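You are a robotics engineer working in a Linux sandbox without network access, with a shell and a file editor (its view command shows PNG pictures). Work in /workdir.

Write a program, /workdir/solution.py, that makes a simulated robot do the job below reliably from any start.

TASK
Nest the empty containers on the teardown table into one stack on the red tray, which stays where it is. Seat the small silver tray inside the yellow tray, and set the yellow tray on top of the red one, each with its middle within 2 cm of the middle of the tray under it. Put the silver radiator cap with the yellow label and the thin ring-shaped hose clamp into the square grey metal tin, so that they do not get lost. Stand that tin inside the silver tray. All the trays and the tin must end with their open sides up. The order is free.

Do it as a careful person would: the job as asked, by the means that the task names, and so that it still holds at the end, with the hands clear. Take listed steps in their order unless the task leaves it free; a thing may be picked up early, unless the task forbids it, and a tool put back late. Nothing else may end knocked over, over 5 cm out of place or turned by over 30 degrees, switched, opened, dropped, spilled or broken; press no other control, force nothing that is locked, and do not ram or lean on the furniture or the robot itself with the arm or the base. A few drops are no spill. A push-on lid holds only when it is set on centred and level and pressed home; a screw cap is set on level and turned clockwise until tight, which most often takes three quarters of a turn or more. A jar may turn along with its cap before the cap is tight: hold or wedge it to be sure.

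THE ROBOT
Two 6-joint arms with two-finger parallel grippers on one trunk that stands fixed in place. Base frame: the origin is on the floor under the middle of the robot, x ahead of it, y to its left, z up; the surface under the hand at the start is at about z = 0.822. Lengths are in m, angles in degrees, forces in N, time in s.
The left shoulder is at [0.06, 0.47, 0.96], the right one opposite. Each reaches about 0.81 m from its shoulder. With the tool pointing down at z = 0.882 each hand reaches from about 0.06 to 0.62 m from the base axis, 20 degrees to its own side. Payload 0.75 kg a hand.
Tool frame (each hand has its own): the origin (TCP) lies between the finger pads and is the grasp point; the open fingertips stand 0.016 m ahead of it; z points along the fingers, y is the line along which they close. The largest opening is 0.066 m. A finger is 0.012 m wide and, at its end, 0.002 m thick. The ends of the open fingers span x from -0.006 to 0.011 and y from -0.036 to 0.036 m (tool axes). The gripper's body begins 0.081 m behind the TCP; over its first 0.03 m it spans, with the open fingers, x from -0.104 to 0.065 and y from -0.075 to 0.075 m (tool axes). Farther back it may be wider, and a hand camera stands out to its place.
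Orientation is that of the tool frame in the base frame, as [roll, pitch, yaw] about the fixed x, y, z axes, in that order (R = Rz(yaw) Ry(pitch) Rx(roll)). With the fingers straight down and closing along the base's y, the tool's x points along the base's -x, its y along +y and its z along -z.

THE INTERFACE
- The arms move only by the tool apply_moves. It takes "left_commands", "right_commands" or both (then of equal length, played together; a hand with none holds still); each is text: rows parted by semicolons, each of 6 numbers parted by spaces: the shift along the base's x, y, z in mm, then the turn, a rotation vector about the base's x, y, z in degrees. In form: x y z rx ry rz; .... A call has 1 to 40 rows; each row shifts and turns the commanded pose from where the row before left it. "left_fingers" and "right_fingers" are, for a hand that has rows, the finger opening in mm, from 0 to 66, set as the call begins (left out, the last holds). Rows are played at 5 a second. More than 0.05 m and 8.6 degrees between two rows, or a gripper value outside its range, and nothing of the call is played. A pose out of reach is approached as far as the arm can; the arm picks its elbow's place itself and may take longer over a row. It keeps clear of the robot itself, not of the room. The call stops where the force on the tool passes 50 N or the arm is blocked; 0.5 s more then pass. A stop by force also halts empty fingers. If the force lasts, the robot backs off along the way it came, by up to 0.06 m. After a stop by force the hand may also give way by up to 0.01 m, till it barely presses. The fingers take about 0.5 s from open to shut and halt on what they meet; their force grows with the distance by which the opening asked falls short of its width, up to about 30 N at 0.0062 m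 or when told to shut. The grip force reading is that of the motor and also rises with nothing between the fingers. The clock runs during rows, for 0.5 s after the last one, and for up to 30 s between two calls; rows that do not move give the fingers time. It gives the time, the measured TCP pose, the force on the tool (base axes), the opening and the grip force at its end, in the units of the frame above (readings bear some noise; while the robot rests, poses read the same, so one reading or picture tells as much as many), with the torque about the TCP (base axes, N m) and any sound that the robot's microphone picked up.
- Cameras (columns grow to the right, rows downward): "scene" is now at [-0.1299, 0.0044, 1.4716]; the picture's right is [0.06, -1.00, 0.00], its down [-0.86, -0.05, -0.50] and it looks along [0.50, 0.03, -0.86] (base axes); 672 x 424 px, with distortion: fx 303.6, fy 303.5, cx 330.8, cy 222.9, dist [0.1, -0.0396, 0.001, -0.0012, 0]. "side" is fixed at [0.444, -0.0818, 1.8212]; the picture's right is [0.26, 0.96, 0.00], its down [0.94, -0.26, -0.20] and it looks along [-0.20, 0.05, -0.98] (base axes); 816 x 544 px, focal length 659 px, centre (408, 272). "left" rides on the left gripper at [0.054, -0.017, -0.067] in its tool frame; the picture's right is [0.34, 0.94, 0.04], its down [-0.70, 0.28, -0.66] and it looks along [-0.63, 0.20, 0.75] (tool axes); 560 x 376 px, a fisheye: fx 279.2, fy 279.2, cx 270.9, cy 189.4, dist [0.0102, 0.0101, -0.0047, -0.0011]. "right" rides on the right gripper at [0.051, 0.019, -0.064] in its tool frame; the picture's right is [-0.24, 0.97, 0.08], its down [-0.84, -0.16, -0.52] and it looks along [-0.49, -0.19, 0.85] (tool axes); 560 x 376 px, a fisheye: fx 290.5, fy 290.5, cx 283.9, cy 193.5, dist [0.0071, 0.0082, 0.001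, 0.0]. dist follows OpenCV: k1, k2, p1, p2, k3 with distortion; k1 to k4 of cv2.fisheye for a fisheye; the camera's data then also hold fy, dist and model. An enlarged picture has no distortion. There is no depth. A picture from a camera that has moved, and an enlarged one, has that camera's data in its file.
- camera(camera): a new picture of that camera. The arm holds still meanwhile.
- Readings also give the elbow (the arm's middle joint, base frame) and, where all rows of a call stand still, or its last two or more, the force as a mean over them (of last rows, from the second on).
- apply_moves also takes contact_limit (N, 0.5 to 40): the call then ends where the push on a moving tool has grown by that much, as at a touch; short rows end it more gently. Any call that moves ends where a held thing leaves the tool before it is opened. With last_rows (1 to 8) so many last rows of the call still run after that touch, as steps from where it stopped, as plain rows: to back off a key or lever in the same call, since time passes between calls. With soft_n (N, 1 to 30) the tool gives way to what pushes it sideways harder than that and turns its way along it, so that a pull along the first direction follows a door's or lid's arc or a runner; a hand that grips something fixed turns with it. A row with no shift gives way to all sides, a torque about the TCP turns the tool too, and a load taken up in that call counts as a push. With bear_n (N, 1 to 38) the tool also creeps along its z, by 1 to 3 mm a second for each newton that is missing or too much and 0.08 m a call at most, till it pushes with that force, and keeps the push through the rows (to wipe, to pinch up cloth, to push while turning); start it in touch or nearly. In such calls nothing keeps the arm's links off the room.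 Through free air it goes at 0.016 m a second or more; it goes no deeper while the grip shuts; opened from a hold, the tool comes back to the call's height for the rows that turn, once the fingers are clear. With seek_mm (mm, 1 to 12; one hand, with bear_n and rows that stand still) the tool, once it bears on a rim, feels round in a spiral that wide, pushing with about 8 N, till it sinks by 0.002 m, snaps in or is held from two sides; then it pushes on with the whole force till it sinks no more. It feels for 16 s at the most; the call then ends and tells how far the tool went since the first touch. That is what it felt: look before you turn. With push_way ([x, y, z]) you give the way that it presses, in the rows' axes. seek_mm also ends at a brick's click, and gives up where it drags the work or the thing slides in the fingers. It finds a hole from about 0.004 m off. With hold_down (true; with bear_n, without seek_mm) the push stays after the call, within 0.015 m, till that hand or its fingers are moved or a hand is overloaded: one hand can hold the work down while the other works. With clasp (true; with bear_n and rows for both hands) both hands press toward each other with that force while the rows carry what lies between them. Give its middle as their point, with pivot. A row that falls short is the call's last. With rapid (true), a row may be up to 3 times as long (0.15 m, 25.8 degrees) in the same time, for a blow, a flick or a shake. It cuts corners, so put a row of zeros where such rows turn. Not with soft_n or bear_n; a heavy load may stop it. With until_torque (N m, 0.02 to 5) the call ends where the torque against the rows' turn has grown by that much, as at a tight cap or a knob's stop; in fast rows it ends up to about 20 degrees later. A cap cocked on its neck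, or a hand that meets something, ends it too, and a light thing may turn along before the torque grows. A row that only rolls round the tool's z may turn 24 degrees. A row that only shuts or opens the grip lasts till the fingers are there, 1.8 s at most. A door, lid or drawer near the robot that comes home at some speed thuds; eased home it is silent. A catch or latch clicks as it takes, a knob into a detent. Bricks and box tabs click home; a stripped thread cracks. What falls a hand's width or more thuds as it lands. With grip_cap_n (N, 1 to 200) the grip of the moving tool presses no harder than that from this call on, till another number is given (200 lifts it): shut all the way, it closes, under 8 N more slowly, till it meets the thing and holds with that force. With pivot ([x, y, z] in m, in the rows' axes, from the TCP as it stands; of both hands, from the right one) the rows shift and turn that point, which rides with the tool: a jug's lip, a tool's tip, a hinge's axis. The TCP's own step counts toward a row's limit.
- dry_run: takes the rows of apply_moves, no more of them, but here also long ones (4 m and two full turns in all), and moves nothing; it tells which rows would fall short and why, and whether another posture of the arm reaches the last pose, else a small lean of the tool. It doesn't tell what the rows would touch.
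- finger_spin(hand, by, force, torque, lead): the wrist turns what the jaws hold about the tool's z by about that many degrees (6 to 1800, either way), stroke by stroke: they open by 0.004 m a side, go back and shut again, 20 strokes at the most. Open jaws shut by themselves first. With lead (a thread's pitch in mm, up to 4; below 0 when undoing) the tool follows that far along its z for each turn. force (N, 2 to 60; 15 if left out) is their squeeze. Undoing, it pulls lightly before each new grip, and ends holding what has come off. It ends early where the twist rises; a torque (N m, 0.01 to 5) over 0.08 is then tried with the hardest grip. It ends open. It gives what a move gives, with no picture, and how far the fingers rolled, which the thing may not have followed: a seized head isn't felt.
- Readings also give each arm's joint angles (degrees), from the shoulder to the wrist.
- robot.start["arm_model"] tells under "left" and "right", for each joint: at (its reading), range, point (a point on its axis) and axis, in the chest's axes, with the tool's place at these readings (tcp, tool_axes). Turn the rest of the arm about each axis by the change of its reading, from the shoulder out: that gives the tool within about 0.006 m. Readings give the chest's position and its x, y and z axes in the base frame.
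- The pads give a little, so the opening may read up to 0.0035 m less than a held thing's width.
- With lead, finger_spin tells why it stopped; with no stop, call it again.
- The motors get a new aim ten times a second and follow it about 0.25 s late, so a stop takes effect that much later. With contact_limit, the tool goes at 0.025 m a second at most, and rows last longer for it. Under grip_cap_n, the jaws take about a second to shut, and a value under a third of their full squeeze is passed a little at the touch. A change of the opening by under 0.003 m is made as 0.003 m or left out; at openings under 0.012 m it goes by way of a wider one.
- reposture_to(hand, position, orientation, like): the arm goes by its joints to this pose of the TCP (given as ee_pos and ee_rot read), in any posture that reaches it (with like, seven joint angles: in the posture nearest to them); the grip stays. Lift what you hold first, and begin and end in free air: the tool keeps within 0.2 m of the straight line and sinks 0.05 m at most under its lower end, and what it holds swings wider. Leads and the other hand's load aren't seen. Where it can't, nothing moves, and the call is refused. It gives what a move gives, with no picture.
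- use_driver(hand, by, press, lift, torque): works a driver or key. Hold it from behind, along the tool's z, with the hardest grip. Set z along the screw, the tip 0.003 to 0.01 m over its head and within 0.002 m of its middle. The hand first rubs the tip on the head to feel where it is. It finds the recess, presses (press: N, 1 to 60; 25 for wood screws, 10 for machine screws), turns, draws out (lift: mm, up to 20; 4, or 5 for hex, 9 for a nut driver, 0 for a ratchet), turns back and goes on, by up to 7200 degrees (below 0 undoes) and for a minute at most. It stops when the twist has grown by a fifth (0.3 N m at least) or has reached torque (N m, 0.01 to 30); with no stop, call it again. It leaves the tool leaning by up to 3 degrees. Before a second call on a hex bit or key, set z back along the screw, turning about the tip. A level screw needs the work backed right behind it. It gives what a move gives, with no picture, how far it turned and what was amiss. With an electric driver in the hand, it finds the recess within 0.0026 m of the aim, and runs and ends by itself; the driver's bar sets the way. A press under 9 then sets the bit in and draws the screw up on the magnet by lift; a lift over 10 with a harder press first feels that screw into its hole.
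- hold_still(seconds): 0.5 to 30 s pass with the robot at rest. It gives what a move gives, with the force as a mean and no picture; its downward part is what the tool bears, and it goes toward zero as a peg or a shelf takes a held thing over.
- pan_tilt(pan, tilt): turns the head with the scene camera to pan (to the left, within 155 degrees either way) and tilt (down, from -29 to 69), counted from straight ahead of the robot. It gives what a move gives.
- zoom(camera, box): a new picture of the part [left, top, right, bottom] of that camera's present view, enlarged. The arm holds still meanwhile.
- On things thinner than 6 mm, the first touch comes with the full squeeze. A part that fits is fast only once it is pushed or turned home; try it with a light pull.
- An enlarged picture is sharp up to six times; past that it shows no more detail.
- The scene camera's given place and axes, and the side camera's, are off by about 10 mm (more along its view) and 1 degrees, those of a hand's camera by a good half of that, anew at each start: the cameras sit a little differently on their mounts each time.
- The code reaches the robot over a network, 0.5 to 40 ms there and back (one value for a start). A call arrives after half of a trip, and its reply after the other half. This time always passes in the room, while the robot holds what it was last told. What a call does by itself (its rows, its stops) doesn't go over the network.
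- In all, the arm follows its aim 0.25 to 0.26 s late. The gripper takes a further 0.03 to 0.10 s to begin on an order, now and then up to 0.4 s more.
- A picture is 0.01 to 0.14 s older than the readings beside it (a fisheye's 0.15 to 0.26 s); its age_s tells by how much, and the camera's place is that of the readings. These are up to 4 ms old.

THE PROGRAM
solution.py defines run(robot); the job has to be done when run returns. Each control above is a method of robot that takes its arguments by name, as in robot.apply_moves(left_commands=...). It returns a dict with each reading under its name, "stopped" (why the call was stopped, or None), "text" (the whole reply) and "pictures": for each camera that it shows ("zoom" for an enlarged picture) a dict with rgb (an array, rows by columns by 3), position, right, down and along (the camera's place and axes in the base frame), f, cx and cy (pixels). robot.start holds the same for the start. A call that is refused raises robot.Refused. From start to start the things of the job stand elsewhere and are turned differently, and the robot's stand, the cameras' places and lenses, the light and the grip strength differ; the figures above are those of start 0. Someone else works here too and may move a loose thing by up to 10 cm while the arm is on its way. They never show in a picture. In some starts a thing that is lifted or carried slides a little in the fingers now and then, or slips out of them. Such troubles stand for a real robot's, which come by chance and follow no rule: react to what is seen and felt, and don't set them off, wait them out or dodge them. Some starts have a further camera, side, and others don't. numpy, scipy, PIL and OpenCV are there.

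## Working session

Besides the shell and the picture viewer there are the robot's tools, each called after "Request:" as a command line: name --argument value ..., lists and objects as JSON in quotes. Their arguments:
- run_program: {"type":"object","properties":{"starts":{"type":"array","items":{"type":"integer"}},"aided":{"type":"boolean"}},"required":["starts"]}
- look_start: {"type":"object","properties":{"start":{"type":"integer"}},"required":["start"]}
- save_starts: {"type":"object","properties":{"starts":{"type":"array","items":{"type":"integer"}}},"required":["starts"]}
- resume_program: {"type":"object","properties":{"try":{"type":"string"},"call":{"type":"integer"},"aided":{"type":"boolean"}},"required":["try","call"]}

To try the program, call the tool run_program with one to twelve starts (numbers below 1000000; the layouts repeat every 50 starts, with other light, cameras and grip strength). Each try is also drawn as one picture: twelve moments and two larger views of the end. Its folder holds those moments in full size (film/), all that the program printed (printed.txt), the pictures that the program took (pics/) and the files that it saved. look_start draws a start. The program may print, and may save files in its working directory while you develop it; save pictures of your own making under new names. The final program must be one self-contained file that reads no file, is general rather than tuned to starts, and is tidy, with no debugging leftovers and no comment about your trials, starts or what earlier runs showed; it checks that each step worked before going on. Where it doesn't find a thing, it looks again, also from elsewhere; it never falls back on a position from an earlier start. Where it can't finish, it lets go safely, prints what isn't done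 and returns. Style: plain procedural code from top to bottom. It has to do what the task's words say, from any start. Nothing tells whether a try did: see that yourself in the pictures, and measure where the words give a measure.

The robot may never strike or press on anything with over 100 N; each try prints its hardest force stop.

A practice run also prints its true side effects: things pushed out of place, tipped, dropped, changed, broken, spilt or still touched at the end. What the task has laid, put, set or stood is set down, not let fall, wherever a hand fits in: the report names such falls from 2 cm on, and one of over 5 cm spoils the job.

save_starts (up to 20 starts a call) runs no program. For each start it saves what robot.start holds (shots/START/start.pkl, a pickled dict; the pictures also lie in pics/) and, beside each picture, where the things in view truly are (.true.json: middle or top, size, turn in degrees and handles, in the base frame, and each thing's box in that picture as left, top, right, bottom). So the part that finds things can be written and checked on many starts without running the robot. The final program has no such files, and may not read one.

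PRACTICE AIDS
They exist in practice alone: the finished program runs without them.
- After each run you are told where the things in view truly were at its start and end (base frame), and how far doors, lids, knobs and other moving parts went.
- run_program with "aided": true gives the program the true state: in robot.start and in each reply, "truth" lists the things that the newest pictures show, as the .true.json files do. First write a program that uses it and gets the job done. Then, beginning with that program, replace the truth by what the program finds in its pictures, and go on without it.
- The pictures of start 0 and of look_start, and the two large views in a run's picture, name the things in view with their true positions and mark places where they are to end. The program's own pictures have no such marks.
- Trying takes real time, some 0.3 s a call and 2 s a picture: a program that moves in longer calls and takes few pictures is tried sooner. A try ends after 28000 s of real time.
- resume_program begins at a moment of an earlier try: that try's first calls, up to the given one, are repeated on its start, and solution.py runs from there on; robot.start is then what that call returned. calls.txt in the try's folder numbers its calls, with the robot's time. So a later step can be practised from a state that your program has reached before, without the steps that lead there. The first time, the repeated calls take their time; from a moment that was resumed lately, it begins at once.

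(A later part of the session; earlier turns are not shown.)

View /workdir/v/a.png

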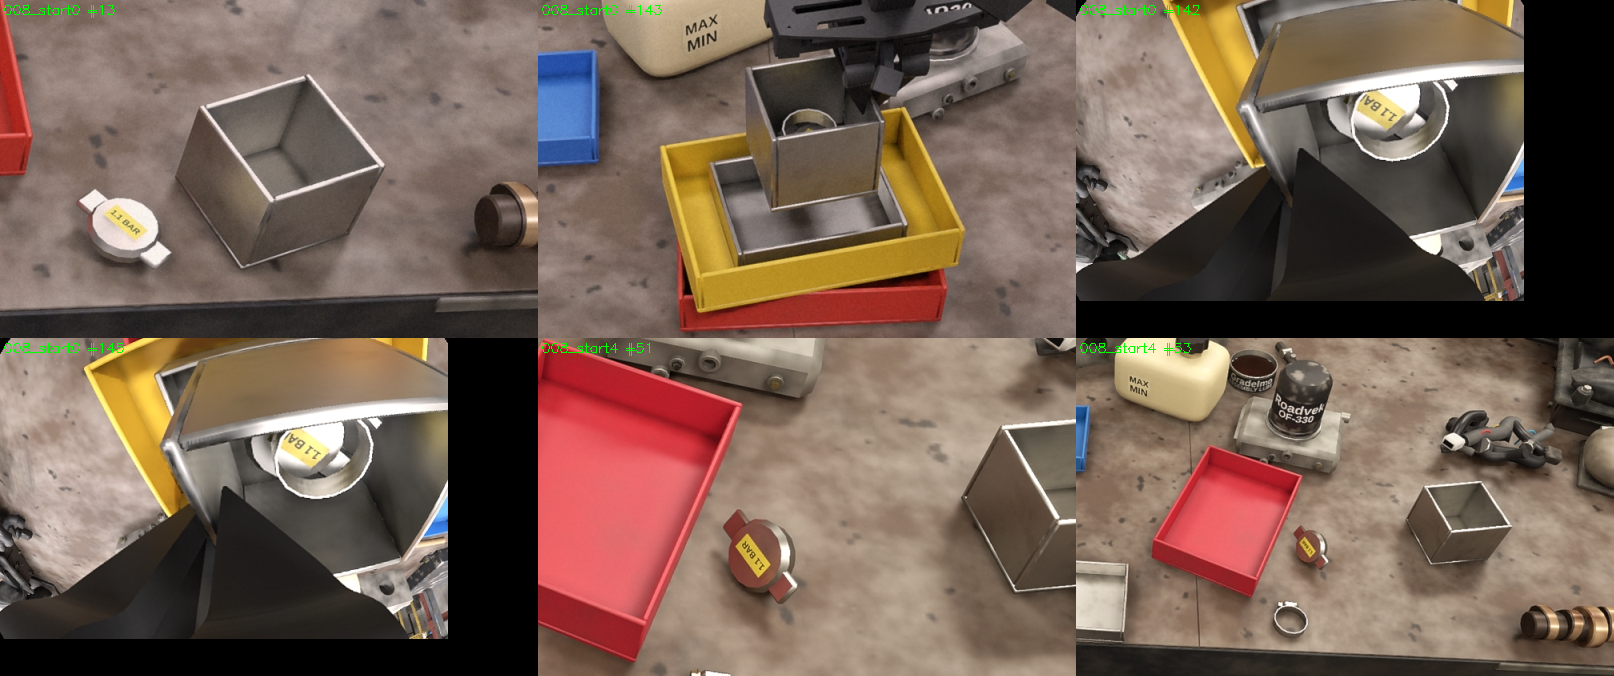

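```bash
cd /workdir && f(){ grep -B$3 -A$4 -m1 "$2" runs/$1/trace.txt | sed 's/ err .*//; s/  */ /g' | cut -c1-120; echo; }; f 008_start12 "TEXT" 4 9; f 008_start9 "does not go" 27 2; f 008_start10 "^the yellow" 5 2; f 008_start6 "no hand" 4 5
```

```text
 #160 move right [ 0.1 0.6 -35.0] miss [-0.5 -0.6 -0.9 0.1 -0.1 -0.4] strain 0.00
 #161 sight tin m0.61 n72 ok [-0.7 -0.8 0.2 -0.1 -0.0 -0.0]
 #162 move right [ 1.3 1.4 -27.3] miss [-1.5 0.7 0.8 0.3 -0.3 0.3] strain 0.00
 #163 sight tin m0.58 n72 ok [-0.4 -0.9 -0.7 0.4 -0.3 -0.1]
 TEXT 165 stopped in row 11 (right hand): the held thing left the tool; the commanded pose is now the measured one ['sto
 #167 move right [ 0.0 0.0 54.2] miss [ -1.5 -0.4 -12.9 -0.3 1.7 0.2] strain 0.00
 #168 move right [-208.5 -199.9 110.4] miss [ 3.9 -2.9 8.6 1.3 -0.6 -0.4] strain 0.00
the right arm stopped: stopped in row 11 (right hand): the held thing left the tool; the commanded pose is now the measu
 #169 fit red tray m0.88 [ 468.9 -134.1 827.7] yaw 167.9 tilt 0.2 from guess [ 0.1 0.1 0.2 0.1 -0.2 0.0]
 #170 fit yellow tray m0.84 [ 465.6 -134.4 868.8] yaw 177.2 tilt 0.5 from guess [-1.4 0.3 1.2 0.2 0.5 -0.1]
 #171 fit silver tray m0.69 [ 467.6 -136.6 871.6] yaw 176.9 tilt 0.3 from guess [ 0.0 -0.2 0.0 -0.3 0.1 -0.1]
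 #172 fit tin m0.63 [ 485.0 -344.2 828.8] yaw 59.8 tilt 0.9 from guess [ -1.3 1.1 -53.0 -0.2 -1.6 -0.1]
PLAN tin right -> silver tray lean 0 cost 0.1 carry 105 grip [-37.9 -4.4 65.9] goal [ 467.6 -136.3 875.6] yaw 87 0s
 #173 move right [ 206.8 203.0 -106.1] miss [-3.3 0.7 -8.2 -1.2 0.9 0.3] strain 0.00

 load over base [-3.7 -6.9 74.2] tilt 0.7 TRUE [ 1.0 1.0 54.0] tilt 2
 #85 move left [ 0.3 5.4 -22.8] miss [ 0.3 -3.7 6.8 -1.0 -1.0 -0.3] strain 0.00
 #86 sight silver m0.67 n65 ok [-0.9 -2.6 0.5 -0.1 -0.2 -0.3]
 #86 grip m0.84 n18 True [-0.7 -0.7 2.5 -1.3 -0.3 -0.5] open 3.4
 #87 scene load m0.46 n58 [0.0 0.0 0.0 0.0 0.0 0.0]
 #86 sight red tr m0.00 n0 NO [0.0 0.0 0.0 0.0 0.0 0.0]
 load over base [-1.6 -7.9 62.5] tilt 2.9 TRUE [ 5.0 3.0 41.0] tilt 0
 #88 move left [ 0.6 6.1 -20.5] miss [ 0.6 -4.6 20.2 -1.5 -1.8 0.3] strain 0.00
 #89 sight silver m0.64 n67 ok [-0.3 -0.4 0.5 -0.1 -0.1 -0.1]
 #89 grip m0.81 n18 True [-0.7 -0.5 1.2 -1.1 0.5 -0.2] open 3.4
 #90 scene load m0.39 n58 [0.0 0.0 0.0 0.0 0.0 0.0]
 #89 sight red tr m0.00 n0 NO [0.0 0.0 0.0 0.0 0.0 0.0]
 load over base [ 0.8 -6.2 62.8] tilt 3.1 TRUE [ 8.0 6.0 40.0] tilt 0
 #91 move left [ -0.1 4.9 -20.5] miss [ 2.1 -5.0 20.7 -1.6 -1.9 -0.2] strain 0.00
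 #92 sight silver m0.67 n66 ok [-0.2 -0.6 -0.2 0.1 -0.0 0.0]
 #92 grip m0.81 n17 True [-0.4 -0.4 1.4 -1.1 0.4 -0.1] open 3.6
 #93 scene load m0.39 n57 [0.0 0.0 0.0 0.0 0.0 0.0]
 #92 sight red tr m0.00 n0 NO [0.0 0.0 0.0 0.0 0.0 0.0]
 load over base [ 2.1 -6.8 62.5] tilt 3.0 TRUE [ 9.0 6.0 40.0] tilt 0
 #94 move left [ -1.8 5.4 -20.3] miss [ 2.2 -5.5 20.6 -1.6 -1.8 0.0] strain 0.00
 #95 sight silver m0.64 n66 ok [-0.4 -0.3 -0.4 -0.0 0.0 -0.1]
 #95 grip m0.83 n18 True [-0.7 -0.5 1.6 -1.0 0.2 -0.3] open 3.6
 #96 scene load m0.38 n55 [0.0 0.0 0.0 0.0 0.0 0.0]
 #95 sight red tr m0.00 n0 NO [0.0 0.0 0.0 0.0 0.0 0.0]
 load over base [ 1.8 -7.1 62.6] tilt 3.1 TRUE [ 9.0 6.0 40.0] tilt 0
 #98 move left [ 0.0 0.0 95.3] miss [ -7.3 11.9 -57.3 4.4 4.7 0.0] strain 0.45
 #100 move left [-178.0 406.7 158.8] miss [ 6.0 0.9 14.1 -1.7 -0.4 1.0] strain 0.00
the yellow tray does not go down to its place
 #101 fit red tray m0.77 [524.1 -10.1 831.8] yaw 9.8 tilt 0.5 from guess [ 27.9 -22.7 8.3 0.3 0.4 -89.5]
 #102 fit yellow tray m0.88 [497.2 31.1 865.1] yaw 110.6 tilt 0.9 from guess [ -0.8 25.7 -21.0 2.0 2.3 1.7]

 #67 sight yellow m0.89 n30 ok [-4.8 -0.3 4.9 -2.1 0.3 0.2]
 #68 move left [ 7.9 -0.1 -73.1] miss [-0.5 1.1 1.6 -0.6 -0.6 0.1] strain 0.00
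 #69 sight yellow m0.00 n10 NO [0.0 0.0 0.0 0.0 0.0 0.0]
 #71 move left [ 0.0 0.0 77.2] miss [ 2.6 -0.7 -3.3 0.2 0.6 0.3] strain 0.00
 #72 move left [-249.8 286.2 89.3] miss [-0.8 -2.1 10.7 -1.0 -0.8 -0.2] strain 0.00
the yellow tray is not where it was
 #73 fit red tray m0.88 [503.4 -79.6 839.0] yaw 87.5 tilt 0.8 from guess [-0.7 -0.0 0.0 -0.1 0.8 -0.1]
 #74 fit yellow tray m0.88 [522.3 135.5 839.0] yaw 85.1 tilt 0.7 from guess [-0.3 0.0 -0.1 0.1 0.7 0.2]

 #155 fit red tray m0.84 [536.2 -76.9 819.8] yaw 75.8 tilt 0.7 from guess [ 0.2 -0.3 0.6 -0.4 -0.6 -0.2]
 #156 fit yellow tray m0.84 [531.3 -76.0 859.6] yaw 85.1 tilt 0.9 from guess [-1.1 0.1 0.4 -0.1 0.9 -0.0]
 #157 fit silver tray m0.77 [551.7 -94.3 855.9] yaw 175.1 tilt 0.2 from guess [ 21.7 -17.8 -7.4 -0.1 0.2 90.1]
 #158 fit tin m0.70 [530.8 -76.7 867.4] yaw 83.9 tilt 0.5 from guess [-0.2 -0.1 -3.1 -0.1 3.1 -0.3]
no hand can bring the silver tray to the yellow tray
 #159 fit red tray m0.84 [535.9 -76.9 819.4] yaw 75.7 tilt 0.3 from guess [-0.1 -0.3 0.2 -0.3 -0.0 -0.2]
 #160 fit yellow tray m0.84 [531.3 -76.0 859.6] yaw 85.1 tilt 0.9 from guess [-1.2 0.1 0.4 -0.1 0.9 -0.1]
 #161 fit silver tray m0.74 [532.1 -76.5 862.5] yaw 85.1 tilt 0.5 from guess [-12.4 16.0 -0.7 0.3 -0.4 -90.0]
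 #162 fit tin m0.70 [531.1 -76.8 867.2] yaw 83.9 tilt 0.4 from guess [-0.4 0.1 -0.1 0.1 0.4 0.1]
calls 162 pictures 88 cpu 108
```

```bash
cd /workdir && ls && cat src/a_geometry.py src/b_shapes.py src/c_vision.py
```

```text
a.txt
an_mv.py
an_mv2.py
b.txt
build.sh
dev.py
errs.pkl
exp_base.py
exp_mv.py
geo.py
mont.py
pics
runs
shots
solution.py
src
src_old
start0
summ.py
t1.py
t10.py
t2.py
t3.py
t4.py
t5.py
t6.py
t7.py
t8.py
t8b.py
t9.pkl
t9.py
tr.sh
trace.py
v
"""Puts the cap and the clamp into the tin and nests the trays and the tin on the red tray.

Things are found by fitting edge models to the pictures. Each one is moved by a planned grip and
steered by the cameras. After every move the robot looks again, and does next whatever is not yet
as it should be.
"""
from itertools import product
from types import SimpleNamespace

import cv2
import numpy as np
from scipy.spatial.transform import Rotation

MM = 0.001
DEG = np.pi / 180
inv = np.linalg.inv
norm = np.linalg.norm


# ---------------------------------------------------------------------------------------------
# Poses are 4 x 4 matrices; most helpers also take stacks of them. A step is a shift and a
# rotation vector in base axes, and a doubt is the covariance of a step.
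# ---------------------------------------------------------------------------------------------

def frame(position=(0, 0, 0), turn=(0, 0, 0)):
    """The pose with this position and rotation vector."""
    position, turn = np.broadcast_arrays(np.asarray(position, float), np.asarray(turn, float))
    stack = position.shape[:-1]
    pose = np.tile(np.eye(4), stack + (1, 1))
    pose[..., :3, :3] = Rotation.from_rotvec(turn.reshape(-1, 3).copy()).as_matrix().reshape(stack + (3, 3))
    pose[..., :3, 3] = position
    return pose


def level(x, y, z, yaw):
    """An upright pose."""
    x, y, z, yaw = np.broadcast_arrays(x, y, z, yaw)
    return frame(np.stack([x, y, z], -1), np.stack([0 * yaw, 0 * yaw, yaw], -1))


def placed(pose, points):
    return points @ np.swapaxes(pose[..., :3, :3], -1, -2) + pose[..., None, :3, 3]


def raised(pose, height):
    return level(0, 0, height, 0) @ pose


def yaw_of(pose):
    return np.arctan2(pose[..., 1, 0], pose[..., 0, 0])


def tilt_of(pose):
    return np.arccos(np.clip(pose[..., 2, 2], -1, 1))


def nudged(pose, step):
    """The pose shifted by step[:3] and turned about its own origin by step[3:]."""
    step = np.asarray(step, float)
    result = frame(turn=step[..., 3:]) @ pose
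    result[..., :3, 3] = pose[..., :3, 3] + step[..., :3]
    return result


def step_between(first, second):
    """The step that nudges the first pose into the second."""
    turn = Rotation.from_matrix(second[:3, :3] @ first[:3, :3].T).as_rotvec()
    return np.r_[second[:3, 3] - first[:3, 3], turn]


def straight(first, second):
    """Poses along the straight way from the first pose to the second."""
    return nudged(first, np.linspace(0, 1, 9)[:, None] * step_between(first, second))


def spread(across, up, tilt, yaw):
    """A doubt, from standard deviations in millimetres and degrees."""
    return np.diag(np.square([across * MM, across * MM, up * MM, tilt * DEG, tilt * DEG, yaw * DEG]))


def lever(first, second):
    """Turns a small step of the first pose into that of a second pose which is fixed to it."""
    result = np.eye(6)
    result[:3, 3:] = np.cross(second[:3, 3] - first[:3, 3], np.eye(3))
    return result


# ---------------------------------------------------------------------------------------------
# Shapes. A thing's origin is the middle of its foot. Its "blocks" (lowest and highest corner)
# fill its body. Its "edges" are short pieces, each of six vectors: the middle, half of the run,
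# the normals of the two faces that meet there, a way across the edge, and the mix of red, green
# and blue that grows along that way (all zero where any change counts). It looks the same again
# after a turn by its "period". Shapes are drawn up in millimetres.
# ---------------------------------------------------------------------------------------------

UP = np.array([0.0, 0.0, 1.0])
ANY = np.zeros(3)
BRIGHT = np.ones(3) / 3
RED = np.array([0.5, -0.5, 0.0])
YELLOW = np.array([0.0, 0.6, -0.6])
WALL = 4 * MM


def edge(start, end, faces, way, mix, piece=9):
    count = max(1, round(norm(end - start) / piece))
    half = (end - start) / (2 * count)
    return [[(start + (2 * i + 1) * half) * MM, half * MM, *faces, way, mix] for i in range(count)]


def rectangle(half_x, half_y, z):
    return np.array([[half_x, half_y, z], [-half_x, half_y, z], [-half_x, -half_y, z], [half_x, -half_y, z]])


def circle(radius, z):
    angle = np.arange(24) * 15 * DEG
    return np.stack([radius * np.cos(angle), radius * np.sin(angle), np.full(24, z)], 1)


def sides(loop):
    """Start, end and outward normal of each side of an anticlockwise loop."""
    return [(a, b, np.cross(b - a, UP) / norm(b - a)) for a, b in zip(loop, np.roll(loop, -1, 0))]


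def brink(loop, flat, mix):
    """Edges between a flat face and its walls; they count only where they are in silhouette."""
    return [e for a, b, out in sides(loop) for e in edge(a, b, (flat, out), -flat - out, mix)]


def uprights(loop, height, mix):
    walls = sides(loop)
    return [e for (a, _, out), (_, _, before) in zip(walls, walls[-1:] + walls)
            for e in edge(a, a + height * UP, (out, before), -out - before, mix)]


def border(loop, mix, piece=9):
    """Edges round a patch that has more of the mix; they show from anywhere above."""
    return [e for a, b, out in sides(loop) for e in edge(a, b, (UP, -UP), -out, mix, piece)]


def make_shape(size, period, edges, blocks, metal=True):
    return SimpleNamespace(size=np.array(size) * MM, period=period * DEG, edges=np.array(edges),
                           blocks=np.reshape(blocks, (-1, 2, 3)) * MM, metal=metal)


def container(length, width, height, colour=ANY):
    """An open box: a coloured one shows by its outline, a metal one mainly by its shining rim."""
    x, y, wall = length / 2, width / 2, WALL / MM
    rounding, bevel = 0.25, 0.85
    foot = rectangle(x - rounding, y - rounding, rounding)
    if colour.any():
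        edges = brink(rectangle(x - rounding, y - rounding, height - rounding), UP, colour)
    else:
        edges = border(rectangle(x - bevel, y - bevel, height - rounding), BRIGHT)
        edges += border(rectangle(x - wall + bevel, y - wall + bevel, height - rounding), -BRIGHT)
    edges += brink(foot, -UP, colour) + uprights(foot, height - 2 * rounding, colour)
    blocks = [[-x, -y, 0, x, y, wall],
              [-x, -y, 0, wall - x, y, height], [x - wall, -y, 0, x, y, height],
              [-x, -y, 0, x, wall - y, height], [-x, y - wall, 0, x, y, height]]
    return make_shape([length, width, height], 90 if length == width else 180, edges, blocks, not colour.any())


def radiator_cap():
    """A disc with a label and two ears, standing on its plug."""
    edges = border(circle(19.9, 24.1), ANY) + border(rectangle(13, 6, 25.5), 2 * YELLOW, 4)
    edges += brink(circle(21.3, 12.6), -UP, ANY)
    edges += [e for e in border(rectangle(31.4, 7.4, 21.3), ANY, 4.5) if abs(e[0][0]) > 24 * MM]
    blocks = [[-32, -8, 17, 32, 8, 21], [-19, -10, 13, 19, 10, 24], [-10, -19, 13, 10, 19, 24],
              [-11, -11, 0, 11, 11, 13]]
    return make_shape([66, 45, 26], 180, edges, blocks)


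def hose_clamp():
    """A ring with a shining rim; its screw lies toward +x."""
    edges = border(circle(19.9, 12), BRIGHT) + border(circle(18.4, 12), -BRIGHT) + brink(circle(19.9, 0), -UP, ANY)
    edges += [e for e in border(rectangle(3, 12, 8.5) + [23.5, 2.5, 0], BRIGHT, 3) if e[0][0] > 21 * MM]
    return make_shape([40, 40, 12], 360, edges, [[20, -10, 2, 26, 14, 9]])


SHAPES = {
    "red tray": container(200, 140, 40, RED),
    "yellow tray": container(200, 140, 40, YELLOW),
    "silver tray": container(130, 100, 28),
    "tin": container(80, 80, 70),
    "cap": radiator_cap(),
    "clamp": hose_clamp(),
}
PARTS = ("cap", "clamp")
FINGERTIP = np.array([4.4, 0, 16]) * MM


def outer_block(shape):
    return shape.size * [[[-0.5, -0.5, 0], [0.5, 0.5, 1]]]


def finger_section(opening, back):
    """Corners of the +y finger this far back from its tip, in the tool frame."""
    front, rear = 9.4 + 0.203 * back, -0.6 - 0.351 * back
    inner, outer = opening / 2 + 0.13 + 0.093 * back, opening / 2 + 1.72 + 0.423 * min(back, 55)
    if back > 50:
        front = 31
    return np.array([[x, y, 16 - back] for x, y in ((front, inner), (front, outer), (rear, outer), (rear, inner))])


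def hand_blocks(opening):
    """Blocks that fill the gripper's body and its fingers, at an opening in millimetres."""
    blocks = [[[-104, -75, -250], [65, 75, -81]]]
    for back in range(0, 96, 8):
        corners = np.r_[finger_section(opening, back), finger_section(opening, back + 8)]
        blocks += [[side.min(0), side.max(0)] for side in (corners, corners * [1, -1, 1])]
    return np.array(blocks) * MM


def hand_balls(opening):
    """Middles and radii of balls that cover the fingers, the hand's camera and the body's underside."""
    balls = [[52, y, -66, 20] for y in (-18, 18)]
    balls += [[x, y, -91, 14] for x, y in product(range(-96, 64, 17), range(-68, 69, 17))]
    for back, mirror in product(range(0, 96, 6), (1, -1)):
        corners = finger_section(opening, back) * [1, mirror, 1]
        balls += [[*point, 0] for point in (*corners, corners[1:3].mean(0))]
    return np.array(balls) * MM


def finger_shape(opening):
    """The outline of both fingers' ends."""
    edges = []
    for mirror in (1, -1):
        tip, root = (finger_section(opening, back) * [1, mirror, 1] for back in (0, 40))
        faces = mirror * np.cross(root - tip, np.roll(root, -1, 0) - root)
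        faces /= norm(faces, axis=1, keepdims=True)
        for k in range(4):
            edges += edge(tip[k], root[k], (faces[k - 1], faces[k]), -faces[k - 1] - faces[k], -BRIGHT, 4.3)
            edges += edge(tip[k], tip[(k + 1) % 4], (UP, faces[k]), -UP - faces[k], -BRIGHT, 2)
    return make_shape([0, 0, 0], 360, edges, [])


# ---------------------------------------------------------------------------------------------
# Pictures, and fitting shapes to them. A fit holds a pose, how well its edges match (0 to 1)
# and the information that the picture gives about the pose (an inverse doubt).
# ---------------------------------------------------------------------------------------------

def make_view(picture):
    pose = frame(picture["position"])
    pose[:3, :3] = Rotation.from_matrix(np.transpose([picture[k] for k in ("right", "down", "along")])).as_matrix()
    image = cv2.GaussianBlur(picture["rgb"].astype(np.float32), (0, 0), 0.6)
    return SimpleNamespace(pose=pose, image=image, size=np.array(image.shape[1::-1]), maps={},
                           focal=np.array([picture["f"], picture.get("fy", picture["f"])]),
                           centre=np.array([picture["cx"], picture["cy"]]),
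                           model=picture.get("model"), dist=picture.get("dist"))


def project(view, points):
    """The pixels at which points of the base frame show."""
    local = (points - view.pose[:3, 3]) @ view.pose[:3, :3]
    radius, depth = np.hypot(local[..., 0], local[..., 1]) + 1e-9, local[..., 2]
    if view.model == "fisheye":
        angle = np.arctan2(radius, depth)
        scale = angle * np.polyval([*view.dist[::-1], 1], np.minimum(angle, 1.3) ** 2) / radius
    else:
        scale = 1 / np.maximum(depth, MM)
        if view.model == "radial":
            scale = scale * np.polyval([view.dist[1], view.dist[0], 1], (radius * scale) ** 2)
    return view.focal * local[..., :2] * scale[..., None] + view.centre


def in_picture(view, pixels):
    inside = ((pixels > 3) & (pixels < view.size - 4)).all(-1)
    if view.model == "fisheye":
        inside &= norm((pixels - view.centre) / view.focal, axis=-1) < 1.05
    return inside


def hidden(view, points, bodies):
    """Which points the bodies (pose, blocks, margin) hide from the camera."""
    result = np.zeros(len(points), bool)
    for pose, blocks, margin in bodies:
        start = placed(inv(pose), points)[:, None]
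        way = (inv(pose) @ view.pose)[:3, 3] - start + 1e-12
        low, high = (blocks[:, 0] - margin - start) / way, (blocks[:, 1] + margin - start) / way
        enter, leave = np.minimum(low, high).max(-1), np.maximum(low, high).min(-1)
        result |= ((leave > np.maximum(enter, 0)) & (leave < 1)).any(1)
    return result


def facing_edges(view, shape, pose):
    """The edges that would show if the thing were alone in the picture."""
    to_eye = (inv(pose) @ view.pose)[:3, 3] - shape.edges[:, 0]
    edges = shape.edges[(to_eye * shape.edges[:, 2]).sum(1) * (to_eye * shape.edges[:, 3]).sum(1) < 0]
    return edges[~hidden(view, placed(pose, edges[:, 0]), [(pose, shape.blocks, -0.8 * MM)])]


def visible_edges(view, shape, pose, bodies):
    edges = facing_edges(view, shape, pose)
    middles = placed(pose, edges[:, 0])
    return edges[~hidden(view, middles, bodies) & in_picture(view, project(view, middles))]


def drawn_edges(view, edges, pose):
    """Middle, half run and way across of each edge, in pixels."""
    middle = project(view, placed(pose, edges[:, 0]))
    run = project(view, placed(pose, edges[:, 0] + edges[:, 1])) - middle
    normal = run[:, ::-1] * [1, -1] / (norm(run, axis=1, keepdims=True) + 1e-9)
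    way = project(view, placed(pose, edges[:, 0] + MM * edges[:, 4])) - middle
    return middle, run, np.where((way * normal).sum(1, keepdims=True) < 0, -normal, normal)


def sample(image, pixels):
    flat = pixels.reshape(len(pixels), -1, 2).astype(np.float32)
    values = cv2.remap(image, flat, None, cv2.INTER_LINEAR, borderMode=cv2.BORDER_REPLICATE)
    return values.reshape(pixels.shape[:-1] + image.shape[2:])


def changes_across(view, edges, pose, reach):
    """Offsets and strengths (0 to 1) of the picture's sharp changes within reach pixels of each edge."""
    middle, run, normal = drawn_edges(view, edges, pose)
    across = np.arange(-reach - 1, reach + 1.1, 0.5)
    along = np.linspace(-0.85, 0.85, 7)[:, None] * run[:, None]
    pixels = (middle[:, None] + across[:, None] * normal[:, None])[:, :, None] + along[:, None]
    profile = sample(view.image, pixels).mean(2)
    slope = (profile[:, 2:] - profile[:, :-2]) / (profile.mean((1, 2), keepdims=True) + 20)
    mix = edges[:, None, 5]
    slope = np.where(mix.any(2), np.maximum((slope * mix).sum(2), 0), norm(slope, axis=2) / 3 ** 0.5)
    before, here, after = slope[:, :-2], slope[:, 1:-1], slope[:, 2:]
    peak = (here > before) & (here >= after)
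    offsets = across[2:-2] + 0.25 * peak * (after - before) / np.maximum(2 * here - before - after, 1e-9)
    faint = np.maximum(0.035, 0.3 * here.max(1, keepdims=True))
    return middle, normal, offsets, peak * here ** 2 / (here ** 2 + faint ** 2)


def no_fit(pose):
    return SimpleNamespace(pose=pose, match=0.0, information=np.zeros((6, 6)))


def best_of(fits):
    return max(fits, key=lambda fit: fit.match, default=no_fit(np.eye(4)))


def refine(view, shape, pose, expected, doubt, bodies):
    """Draws the pose onto the nearest edges in the picture, held to the expected pose within the doubt."""
    for slack in (4, 2, 1, 0.7):
        edges = visible_edges(view, shape, pose, bodies)
        if len(edges) < 12:
            return no_fit(expected)
        middle, normal, offsets, strength = changes_across(view, edges, pose, 3 * slack + 1)
        for _ in range(4):
            trials = nudged(pose, np.r_[np.zeros((1, 6)), 1e-5 * np.eye(6)])
            moved = ((project(view, placed(trials, edges[:, 0])) - middle) * normal).sum(-1)
            slopes = (moved[1:] - moved[0]).T / 1e-5
            misses = offsets - moved[0][:, None]
            pull = strength * np.exp(-0.5 * (misses / slack) ** 2)
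            miss, weight = misses[np.arange(len(edges)), pull.argmax(1)], pull.max(1)
            information = slopes.T @ (weight[:, None] * slopes)
            gradient = slopes.T @ (weight * miss) - inv(doubt) @ step_between(expected, pose)
            pose = nudged(pose, np.linalg.solve(information + inv(doubt), gradient))
    return SimpleNamespace(pose=pose, match=weight.mean(), information=information)


def change_maps(view, mix, slack):
    """Nearness (0 to 255) to a sharp rise in the mix, one map for each of 16 directions."""
    if (mix, slack) in view.maps:
        return view.maps[mix, slack]
    if slack:
        disc = cv2.getStructuringElement(cv2.MORPH_ELLIPSE, (2 * slack + 1, 2 * slack + 1))
        maps = [cv2.GaussianBlur(cv2.dilate(sharp, disc), (0, 0), 0.6 * slack) for sharp in change_maps(view, mix, 0)]
    else:
        image = view.image @ np.float32(mix if any(mix) else BRIGHT)
        light = cv2.blur(view.image @ np.float32(BRIGHT), (9, 9)) + 20
        slope, angle = cv2.cartToPolar(*(cv2.Sobel(image, -1, *order) / (8 * light) for order in ((1, 0), (0, 1))))
        strength = 255 * slope ** 2 / (slope ** 2 + 0.05 ** 2)
        shares = np.cos(np.arange(256) * np.pi / 128 - np.arange(16)[:, None] * np.pi / 8).astype(np.float32)
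        shares = (np.maximum(shares, 0) if any(mix) else shares) ** 6
        direction = np.round(angle * 128 / np.pi).astype(int) % 256
        maps = [cv2.blur(np.uint8(strength * share[direction]), (3, 3)) for share in shares]
    view.maps[mix, slack] = np.array(maps)
    return view.maps[mix, slack]


def rough_match(view, edges, pose, pixels, slack):
    """How well the edges, turned much as at the pose, match at each set of pixels."""
    normal = drawn_edges(view, edges, pose)[2]
    direction = np.round(np.arctan2(normal[:, 1], normal[:, 0]) * 8 / np.pi).astype(int) % 16
    columns, rows = ((pixels[..., k] + 0.5).clip(0, view.size[k] - 1).astype(int) for k in (0, 1))
    total = 0
    for mix in set(map(tuple, edges[:, 5])):
        these = (edges[:, 5] == mix).all(1)
        total += change_maps(view, mix, slack)[direction[these], rows[:, these], columns[:, these]].sum(1)
    return total / (255 * len(edges))


def track(view, shape, expected, doubt, bodies=()):
    """The best fit of the shape within two or three standard deviations of the expected pose."""
    edges = visible_edges(view, shape, expected, bodies)
    if len(edges) < 12:
        return no_fit(expected)
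    random, root = np.random.default_rng(0), np.linalg.cholesky(doubt).T
    steps = random.normal(size=(4000, 6))
    for slack, jitter in ((5, 0.25), (3, 0.1), (2, 0.04), (2, 0)):
        pixels = project(view, placed(nudged(expected, steps @ root), edges[:, 0]))
        merit = rough_match(view, edges, expected, pixels, slack) - 0.003 * (steps ** 2).sum(1)
        best = steps[np.argsort(-merit)[:100]]
        steps = np.repeat(best, 15, 0) + jitter * random.normal(size=(1500, 6))
    starts = [expected, *nudged(expected, best[:60:15] @ root)]
    return best_of([refine(view, shape, start, expected, doubt, bodies) for start in starts])


def vetted(view, shape, fit, bodies):
    """Marks a fit down where little of the thing shows, or where a metal thing would be coloured."""
    pixels = project(view, placed(fit.pose, shape.edges[:, 0]))
    colours = sample(view.image, pixels)
    coloured = np.median(colours.min(1) / (colours.max(1) + 1)) < 0.5
    shown = len(visible_edges(view, shape, fit.pose, bodies)) / (len(facing_edges(view, shape, fit.pose)) + 1)
    fit.match *= in_picture(view, pixels).mean() * min(1, 4 * shown) * (0.5 if shape.metal and coloured else 1)
    return fit


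def grid(x_values, y_values):
    return np.array([[x, y, 0] for x, y in product(x_values, y_values)])


def search(view, shape, middle, reach, bodies=()):
    """The best fits of the shape, turned any way, that stand level with the middle and within reach of it."""
    pixel = norm(middle - view.pose[:3, 3]) / view.focal[0]
    count = int(np.ceil(reach / 0.05))
    tiles = np.linspace(-reach, reach, 2 * count + 1)[1::2]
    inside = np.arange(-reach / count, reach / count, 4 * pixel)
    shifts = grid(inside, inside)
    found = []
    for tile in middle + grid(tiles, tiles):
        pixels = project(view, tile + shifts)
        shown = in_picture(view, pixels)
        if not shown.any():
            continue
        offsets = pixels[shown] - project(view, tile)
        for pose in level(*tile, np.arange(0, shape.period, 12 * pixel / norm(shape.size[:2]))):
            edges = facing_edges(view, shape, pose)
            merit = rough_match(view, edges, pose, project(view, placed(pose, edges[:, 0])) + offsets[:, None], 3)
            found.append((merit.max(), frame(shifts[shown][merit.argmax()]) @ pose))
    starts = []
    for _, pose in sorted(found, key=lambda item: -item[0]):
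        if len(starts) < 15 and sum(norm((pose - other)[:3, 3]) < 0.02 for other in starts) < 3:
            starts.append(pose)
    return [vetted(view, shape, refine(view, shape, start, start, spread(15, 15, 1.5, 5), bodies), bodies)
            for start in starts]
```

```bash
cd /workdir && cat src/d_arm.py src/e_world.py
```

```text
# ---------------------------------------------------------------------------------------------
# The arms. Joint angles are the arm's heading, the upper arm's rise, the elbow's bend and the
# wrist's roll, pitch and spin. A hand truly stands off its readings by its "error", a step that
# the cameras keep up to date.
# ---------------------------------------------------------------------------------------------

UPPER_ARM, FOREARM, HAND_LENGTH = 0.30594, 0.3, 0.2
REST_POSES = {"left": frame((0.28, 0.52, 1.1), (0, np.pi, 0)), "right": frame((0.26, -0.58, 1.1), (0, np.pi, 0))}


class Trouble(Exception):
    """A step did not go as planned."""


def heading_of(hand, points):
    return np.arctan2(points[..., 1] - hand.shoulder[1], points[..., 0] - hand.shoulder[0])


def joints_for(hand, poses):
    wrist = poses[..., :3, 3] - HAND_LENGTH * poses[..., :3, 2]
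    heading, span = heading_of(hand, wrist), norm(wrist - hand.shoulder, axis=-1)
    rise = np.arcsin((wrist[..., 2] - hand.shoulder[2]) / span)
    bend = np.arccos(np.clip((span ** 2 - UPPER_ARM ** 2 - FOREARM ** 2) / (2 * UPPER_ARM * FOREARM), -1, 1))
    rise = rise + np.arctan2(FOREARM * np.sin(bend), UPPER_ARM + FOREARM * np.cos(bend))
    local = frame(turn=np.multiply.outer(rise - bend - np.pi / 2, [0, 1, 0])) @ level(0, 0, 0, -heading) @ poses
    roll, spin = np.arctan2(local[..., 1, 2], local[..., 0, 2]), np.arctan2(local[..., 2, 1], -local[..., 2, 0])
    return np.stack([heading, rise, bend, roll, tilt_of(local), spin], -1)


def poses_for(hand, joints):
    heading, rise, bend, roll, pitch, spin = joints.T
    poses = level(*hand.shoulder, heading)
    for swing, length, twist in ((np.pi / 2 - rise, UPPER_ARM, 0), (bend, FOREARM, roll), (pitch, HAND_LENGTH, spin)):
        poses = poses @ frame(turn=np.outer(swing, [0, 1, 0])) @ level(0, 0, length, twist)
    return poses


def read_pose(readings, hand):
    turn = Rotation.from_euler("xyz", readings[hand.name + "_ee_rot"], degrees=True).as_rotvec()
    return frame(readings[hand.name + "_ee_pos"], turn)


def read_opening(readings, hand):
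    return readings[hand.name + "_opening"] / MM


def error_at(hand, poses):
    """The hand's error at these poses: its turn swings round with the arm."""
    turn = level(0, 0, 0, heading_of(hand, poses[..., :3, 3]) - hand.error_heading)[..., :3, :3] @ hand.error[3:]
    return np.concatenate(np.broadcast_arrays(hand.error[:3], turn), -1)


def tool_pose(job, hand):
    reading = read_pose(job.readings, hand)
    return nudged(reading, error_at(hand, reading))


def joints_to_reach(hand, poses):
    return joints_for(hand, nudged(poses, -error_at(hand, poses)))


def strain(hand, poses):
    """How near these tool poses take the arm to its limits: 0 is at ease, 1 at a limit."""
    _, rise, bend, _, pitch, spin = np.moveaxis(joints_to_reach(hand, poses), -1, 0) / DEG
    return np.max([(20 - rise) / 10, (45 - bend) / 27, (bend - 130) / 20, (pitch - 105) / 18, (30 - pitch) / 15,
                   (abs(spin) - 100) / 65], 0).clip(0)


def within_reach(hand, pose):
    """The pose, with the hand leaning toward the shoulder no more than it has to."""
    axis = level(0, 0, 0, heading_of(hand, pose[:3, 3]))[:3, 1]
    poses = nudged(pose, np.outer(np.arange(0, 40, 0.25) * DEG, np.r_[0, 0, 0, -axis]))
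    return poses[np.maximum(strain(hand, poses), 1).argmin()]


def play(job, hand, rows, opening=None):
    """Plays rows of steps and lets the hand come to rest."""
    rows = np.r_[np.reshape(rows, (-1, 6)), np.zeros((2, 6))] / [MM, MM, MM, DEG, DEG, DEG]
    fingers = {} if opening is None else {hand.name + "_fingers": round(float(opening), 1)}
    for part in np.array_split(rows, len(rows) // 40 + 1):
        text = "; ".join(" ".join(f"{value:.3f}" for value in row) for row in part)
        job.readings.update(job.robot.apply_moves(**{hand.name + "_commands": text}, **fingers))
        if job.readings["stopped"]:
            raise Trouble(f"the {hand.name} arm stopped: {job.readings['stopped']}")


def move(job, hand, poses, opening=None, pace=1.0):
    """Takes the tool smoothly through the poses, leading each joint by what its friction holds back."""
    start = read_pose(job.readings, hand)
    corners = np.array([joints_for(hand, start), *(joints_to_reach(hand, within_reach(hand, p)) for p in poses)])
    path = np.concatenate([np.linspace(first, second, 12) for first, second in zip(corners, corners[1:])])
    tools = poses_for(hand, path)
    steps = np.array([step_between(first, second) for first, second in zip(tools, tools[1:])])
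    progress = np.r_[0, np.cumsum(np.maximum(norm(steps[:, :3], axis=1) / 0.02, norm(steps[:, 3:], axis=1) / (5 * DEG)))]
    moments = progress[-1] * (1 - np.cos(np.linspace(0, np.pi, int(1.6 * progress[-1] / pace) + 4))) / 2
    path = np.transpose([np.interp(moments, progress, joint) for joint in path.T])
    aims, anchor = [], path[0]
    for joints, tool in zip(path, poses_for(hand, path)):
        moving = abs(joints - anchor) > 0.06 * DEG
        hand.ways, anchor = np.where(moving, np.sign(joints - anchor), hand.ways), np.where(moving, joints, anchor)
        arm_of_weight = norm((tool[:3, 3] - 0.7 * HAND_LENGTH * tool[:3, 2] - hand.shoulder)[:2])
        aims.append(joints + hand.ways * np.array([0.17, 2.25 * arm_of_weight, 0.25, 0.17, 0.23, 0.17]) * DEG)
    aims = poses_for(hand, np.array(aims))
    strangeness = min(1, norm(corners[-1] - corners[0]) / (60 * DEG))
    hand.doubt = (1 - strangeness) * hand.doubt + strangeness * spread(8, 8, 1.5, 2)
    play(job, hand, [step_between(first, second) for first, second in zip(aims, aims[1:])], opening)


def move_straight(job, hand, pose, pace=0.5):
    move(job, hand, straight(tool_pose(job, hand), pose)[1:], pace=pace)


def overhead(job, pose):
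    """The tool pose, raised to where the fingers clear all that stands on the table."""
    return raised(pose, max(job.table + 0.175 - pose[2, 3], 0))


# ---------------------------------------------------------------------------------------------
# The table as the scene camera shows it. job.poses holds the things whose place is known, and
# job.clutter how high other things may stand on each cell of a map (below zero off the table).
# ---------------------------------------------------------------------------------------------

CELL = 2 * MM
MAP_X, MAP_Y = np.arange(0.15, 0.9, CELL), np.arange(-0.7, 0.7, CELL)
WIDE, CLOSE = 2.6, 5.5
FOUND = 0.5


def aim_head(job, pan, tilt):
    job.robot.pan_tilt(pan=pan, tilt=tilt)
    job.scene = make_view(job.robot.camera(camera="scene")["pictures"]["scene"])


def zoom_on(job, point, factor):
    half = job.scene.size / (2 * factor)
    middle = np.clip(project(job.scene, placed(inv(job.levelling), point[None]))[0], half, job.scene.size - half)
    box = [int(value) for value in (*(middle - half), *(middle + half))]
    view = make_view(job.robot.zoom(camera="scene", box=box)["pictures"]["zoom"])
    view.pose = job.levelling @ view.pose
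    return view


def overview(job):
    return [zoom_on(job, np.array([0.47, y, job.table]), WIDE) for y in (0.3, -0.35, 0)]


def middle_of(name, pose):
    return pose[:3, 3] + pose[:3, 2] * SHAPES[name].size[2] / 2


def screens(job, name):
    """The bodies that may hide this thing from a camera."""
    bodies = [(pose, SHAPES[other].blocks, 0) for other, pose in job.poses.items() if other != name]
    for hand in job.hands:
        tool = tool_pose(job, hand)
        bodies.append((tool, hand_blocks(read_opening(job.readings, hand)), 0))
        if hand.load not in (None, name):
            bodies.append((tool @ inv(hand.grip), SHAPES[hand.load].blocks, MM))
    return bodies


def settled(job, name, view, fit):
    """The fit's pose, made upright and exact in height where the thing stands flat on a known face."""
    faces = [job.table]
    for other, pose in job.poses.items():
        if other not in (name, *PARTS) and (abs((inv(pose) @ fit.pose)[:2, 3]) < SHAPES[other].size[:2] / 2).all():
            faces.append(pose[2, 3] + (SHAPES[other].size[2] if name == "yellow tray" else WALL))
    face = min(faces, key=lambda height: abs(height - fit.pose[2, 3]))
    if abs(face - fit.pose[2, 3]) > 8 * MM or tilt_of(fit.pose) > 3 * DEG:
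        return fit.pose
    face = max(height for height in faces if height < face + 1.5 * WALL)
    eye = view.pose[:3, 3]
    pose = level(*(eye + (fit.pose[:3, 3] - eye) * (face - eye[2]) / (fit.pose[2, 3] - eye[2])), yaw_of(fit.pose))
    return refine(view, SHAPES[name], pose, pose, spread(3, 0.01, 0.01, 3), screens(job, name)).pose


def close_fit(job, name, guess):
    """A close view of the thing near the guessed pose, and the best fit in it."""
    shape, bodies = SHAPES[name], screens(job, name)
    view = zoom_on(job, middle_of(name, guess), CLOSE if shape.metal else 0.85 * CLOSE)
    fits = [vetted(view, shape, track(view, shape, guess, doubt, bodies), bodies)
            for doubt in (spread(3, 3, 1, 2), spread(12, 12, 5, 5))]
    fit = best_of(fits + search(view, shape, guess[:3, 3], 0.02, bodies))
    view.maps.clear()
    return view, fit


def search_views(job, name, views):
    """The thing's best fit anywhere in the views, checked in a close view."""
    middle, bodies = np.array([0.45, 0, job.table]), screens(job, name)
    guesses = [fit for view in views for fit in search(view, SHAPES[name], middle, 0.7, bodies)]
    for _ in range(3):
        guess = best_of(guesses)
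        view, fit = close_fit(job, name, guess.pose)
        if fit.match > FOUND:
            return view, fit
        guesses = [other for other in guesses if norm((other.pose - guess.pose)[:3, 3]) > 0.03]
    raise Trouble(f"the {name} is nowhere to be seen")


def locate(job, name):
    """Finds the thing again: first where it should be, then anywhere on the table."""
    view, fit = close_fit(job, name, job.poses[name])
    if fit.match <= FOUND:
        view, fit = search_views(job, name, overview(job))
    job.poses[name] = settled(job, name, view, fit)


def morph(image, operation, radius):
    return cv2.morphologyEx(image, operation, cv2.getStructuringElement(cv2.MORPH_ELLIPSE, (2 * radius + 1,) * 2))


def map_clutter(job, views):
    """Maps what is neither bare table nor a known thing, and how high it can be at the most."""
    cells = (grid(MAP_X, MAP_Y) + job.table * UP).reshape(len(MAP_X), len(MAP_Y), 3)
    top = np.zeros(cells.shape, np.float32)
    for view in views:
        pixels = project(view, cells)
        top = np.where(in_picture(view, pixels)[..., None], sample(view.image, pixels), top)
    bodies = [(pose, outer_block(SHAPES[name]), 4 * MM) for name, pose in job.poses.items()]
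    known = hidden(views[0], cells.reshape(-1, 3), bodies).reshape(cells.shape[:2])
    known = morph(np.uint8(known), cv2.MORPH_DILATE, 3) > 0
    tone = np.log(morph(top, cv2.MORPH_CLOSE, 3) + 10)
    tone -= np.median(tone[(morph(np.uint8(known), cv2.MORPH_DILATE, 20) > 0) & ~known], 0)
    light = tone.mean(2)
    odd = (morph(light, cv2.MORPH_GRADIENT, 1) > 0.15) | (norm(tone - light[..., None], axis=2) > 0.16)
    odd = (odd | (light > 0.45) | (light < -0.6)) & ~known
    regions = cv2.connectedComponents(np.uint8((morph(np.uint8(odd), cv2.MORPH_CLOSE, 7) == 0) | known))[1]
    covered = morph(np.uint8(~np.isin(regions, regions[known])), cv2.MORPH_OPEN, 2) > 0
    ahead = abs(MAP_Y) < 0.35
    front_edge = np.polyval(np.polyfit(MAP_Y[ahead], MAP_X[covered.argmin(0)][ahead], 1), MAP_Y)
    job.clutter = np.zeros(known.shape)
    eye, column = views[0].pose[:3, 3], covered
    for height in np.arange(0, 0.14, 0.01):
        column = column & map_values(covered, eye + (cells - eye) / (1 - height / (eye[2] - job.table)))
        job.clutter += 0.01 * column
    job.clutter[cells[..., 0] < front_edge + 0.01] = -1


def map_values(values, points):
    rows = np.clip((points[..., 0] - MAP_X[0]) / CELL + 0.5, 0, len(MAP_X) - 1).astype(int)
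    columns = np.clip((points[..., 1] - MAP_Y[0]) / CELL + 0.5, 0, len(MAP_Y) - 1).astype(int)
    return values[rows, columns]


def survey(job):
    """Finds all things, and takes the table's plane and the things' exact sizes from their feet."""
    views = overview(job)
    for name in SHAPES:
        job.poses[name] = search_views(job, name, views)[1].pose
    feet = np.array([pose[:3, 3] for pose in job.poses.values()])
    middle = feet.mean(0)
    x_slope, y_slope = np.linalg.lstsq(np.r_[(feet - middle)[:, :2], 0.15 * np.eye(2)],
                                       np.r_[(feet - middle)[:, 2], 0, 0], rcond=None)[0]
    job.table = middle[2]
    job.levelling = frame(middle, (-y_slope, x_slope, 0)) @ frame(-middle)
    for view in views:
        view.pose = job.levelling @ view.pose
    eye = views[0].pose[:3, 3]
    for (name, shape), foot in zip(SHAPES.items(), placed(job.levelling, feet)):
        scale = (job.table - eye[2]) / (foot[2] - eye[2])
        shape.size *= scale
        shape.blocks *= scale
        shape.edges[:, :2] *= scale
        job.poses[name] = level(*(eye + scale * (foot - eye)), yaw_of(job.poses[name]))
    map_clutter(job, views)
```

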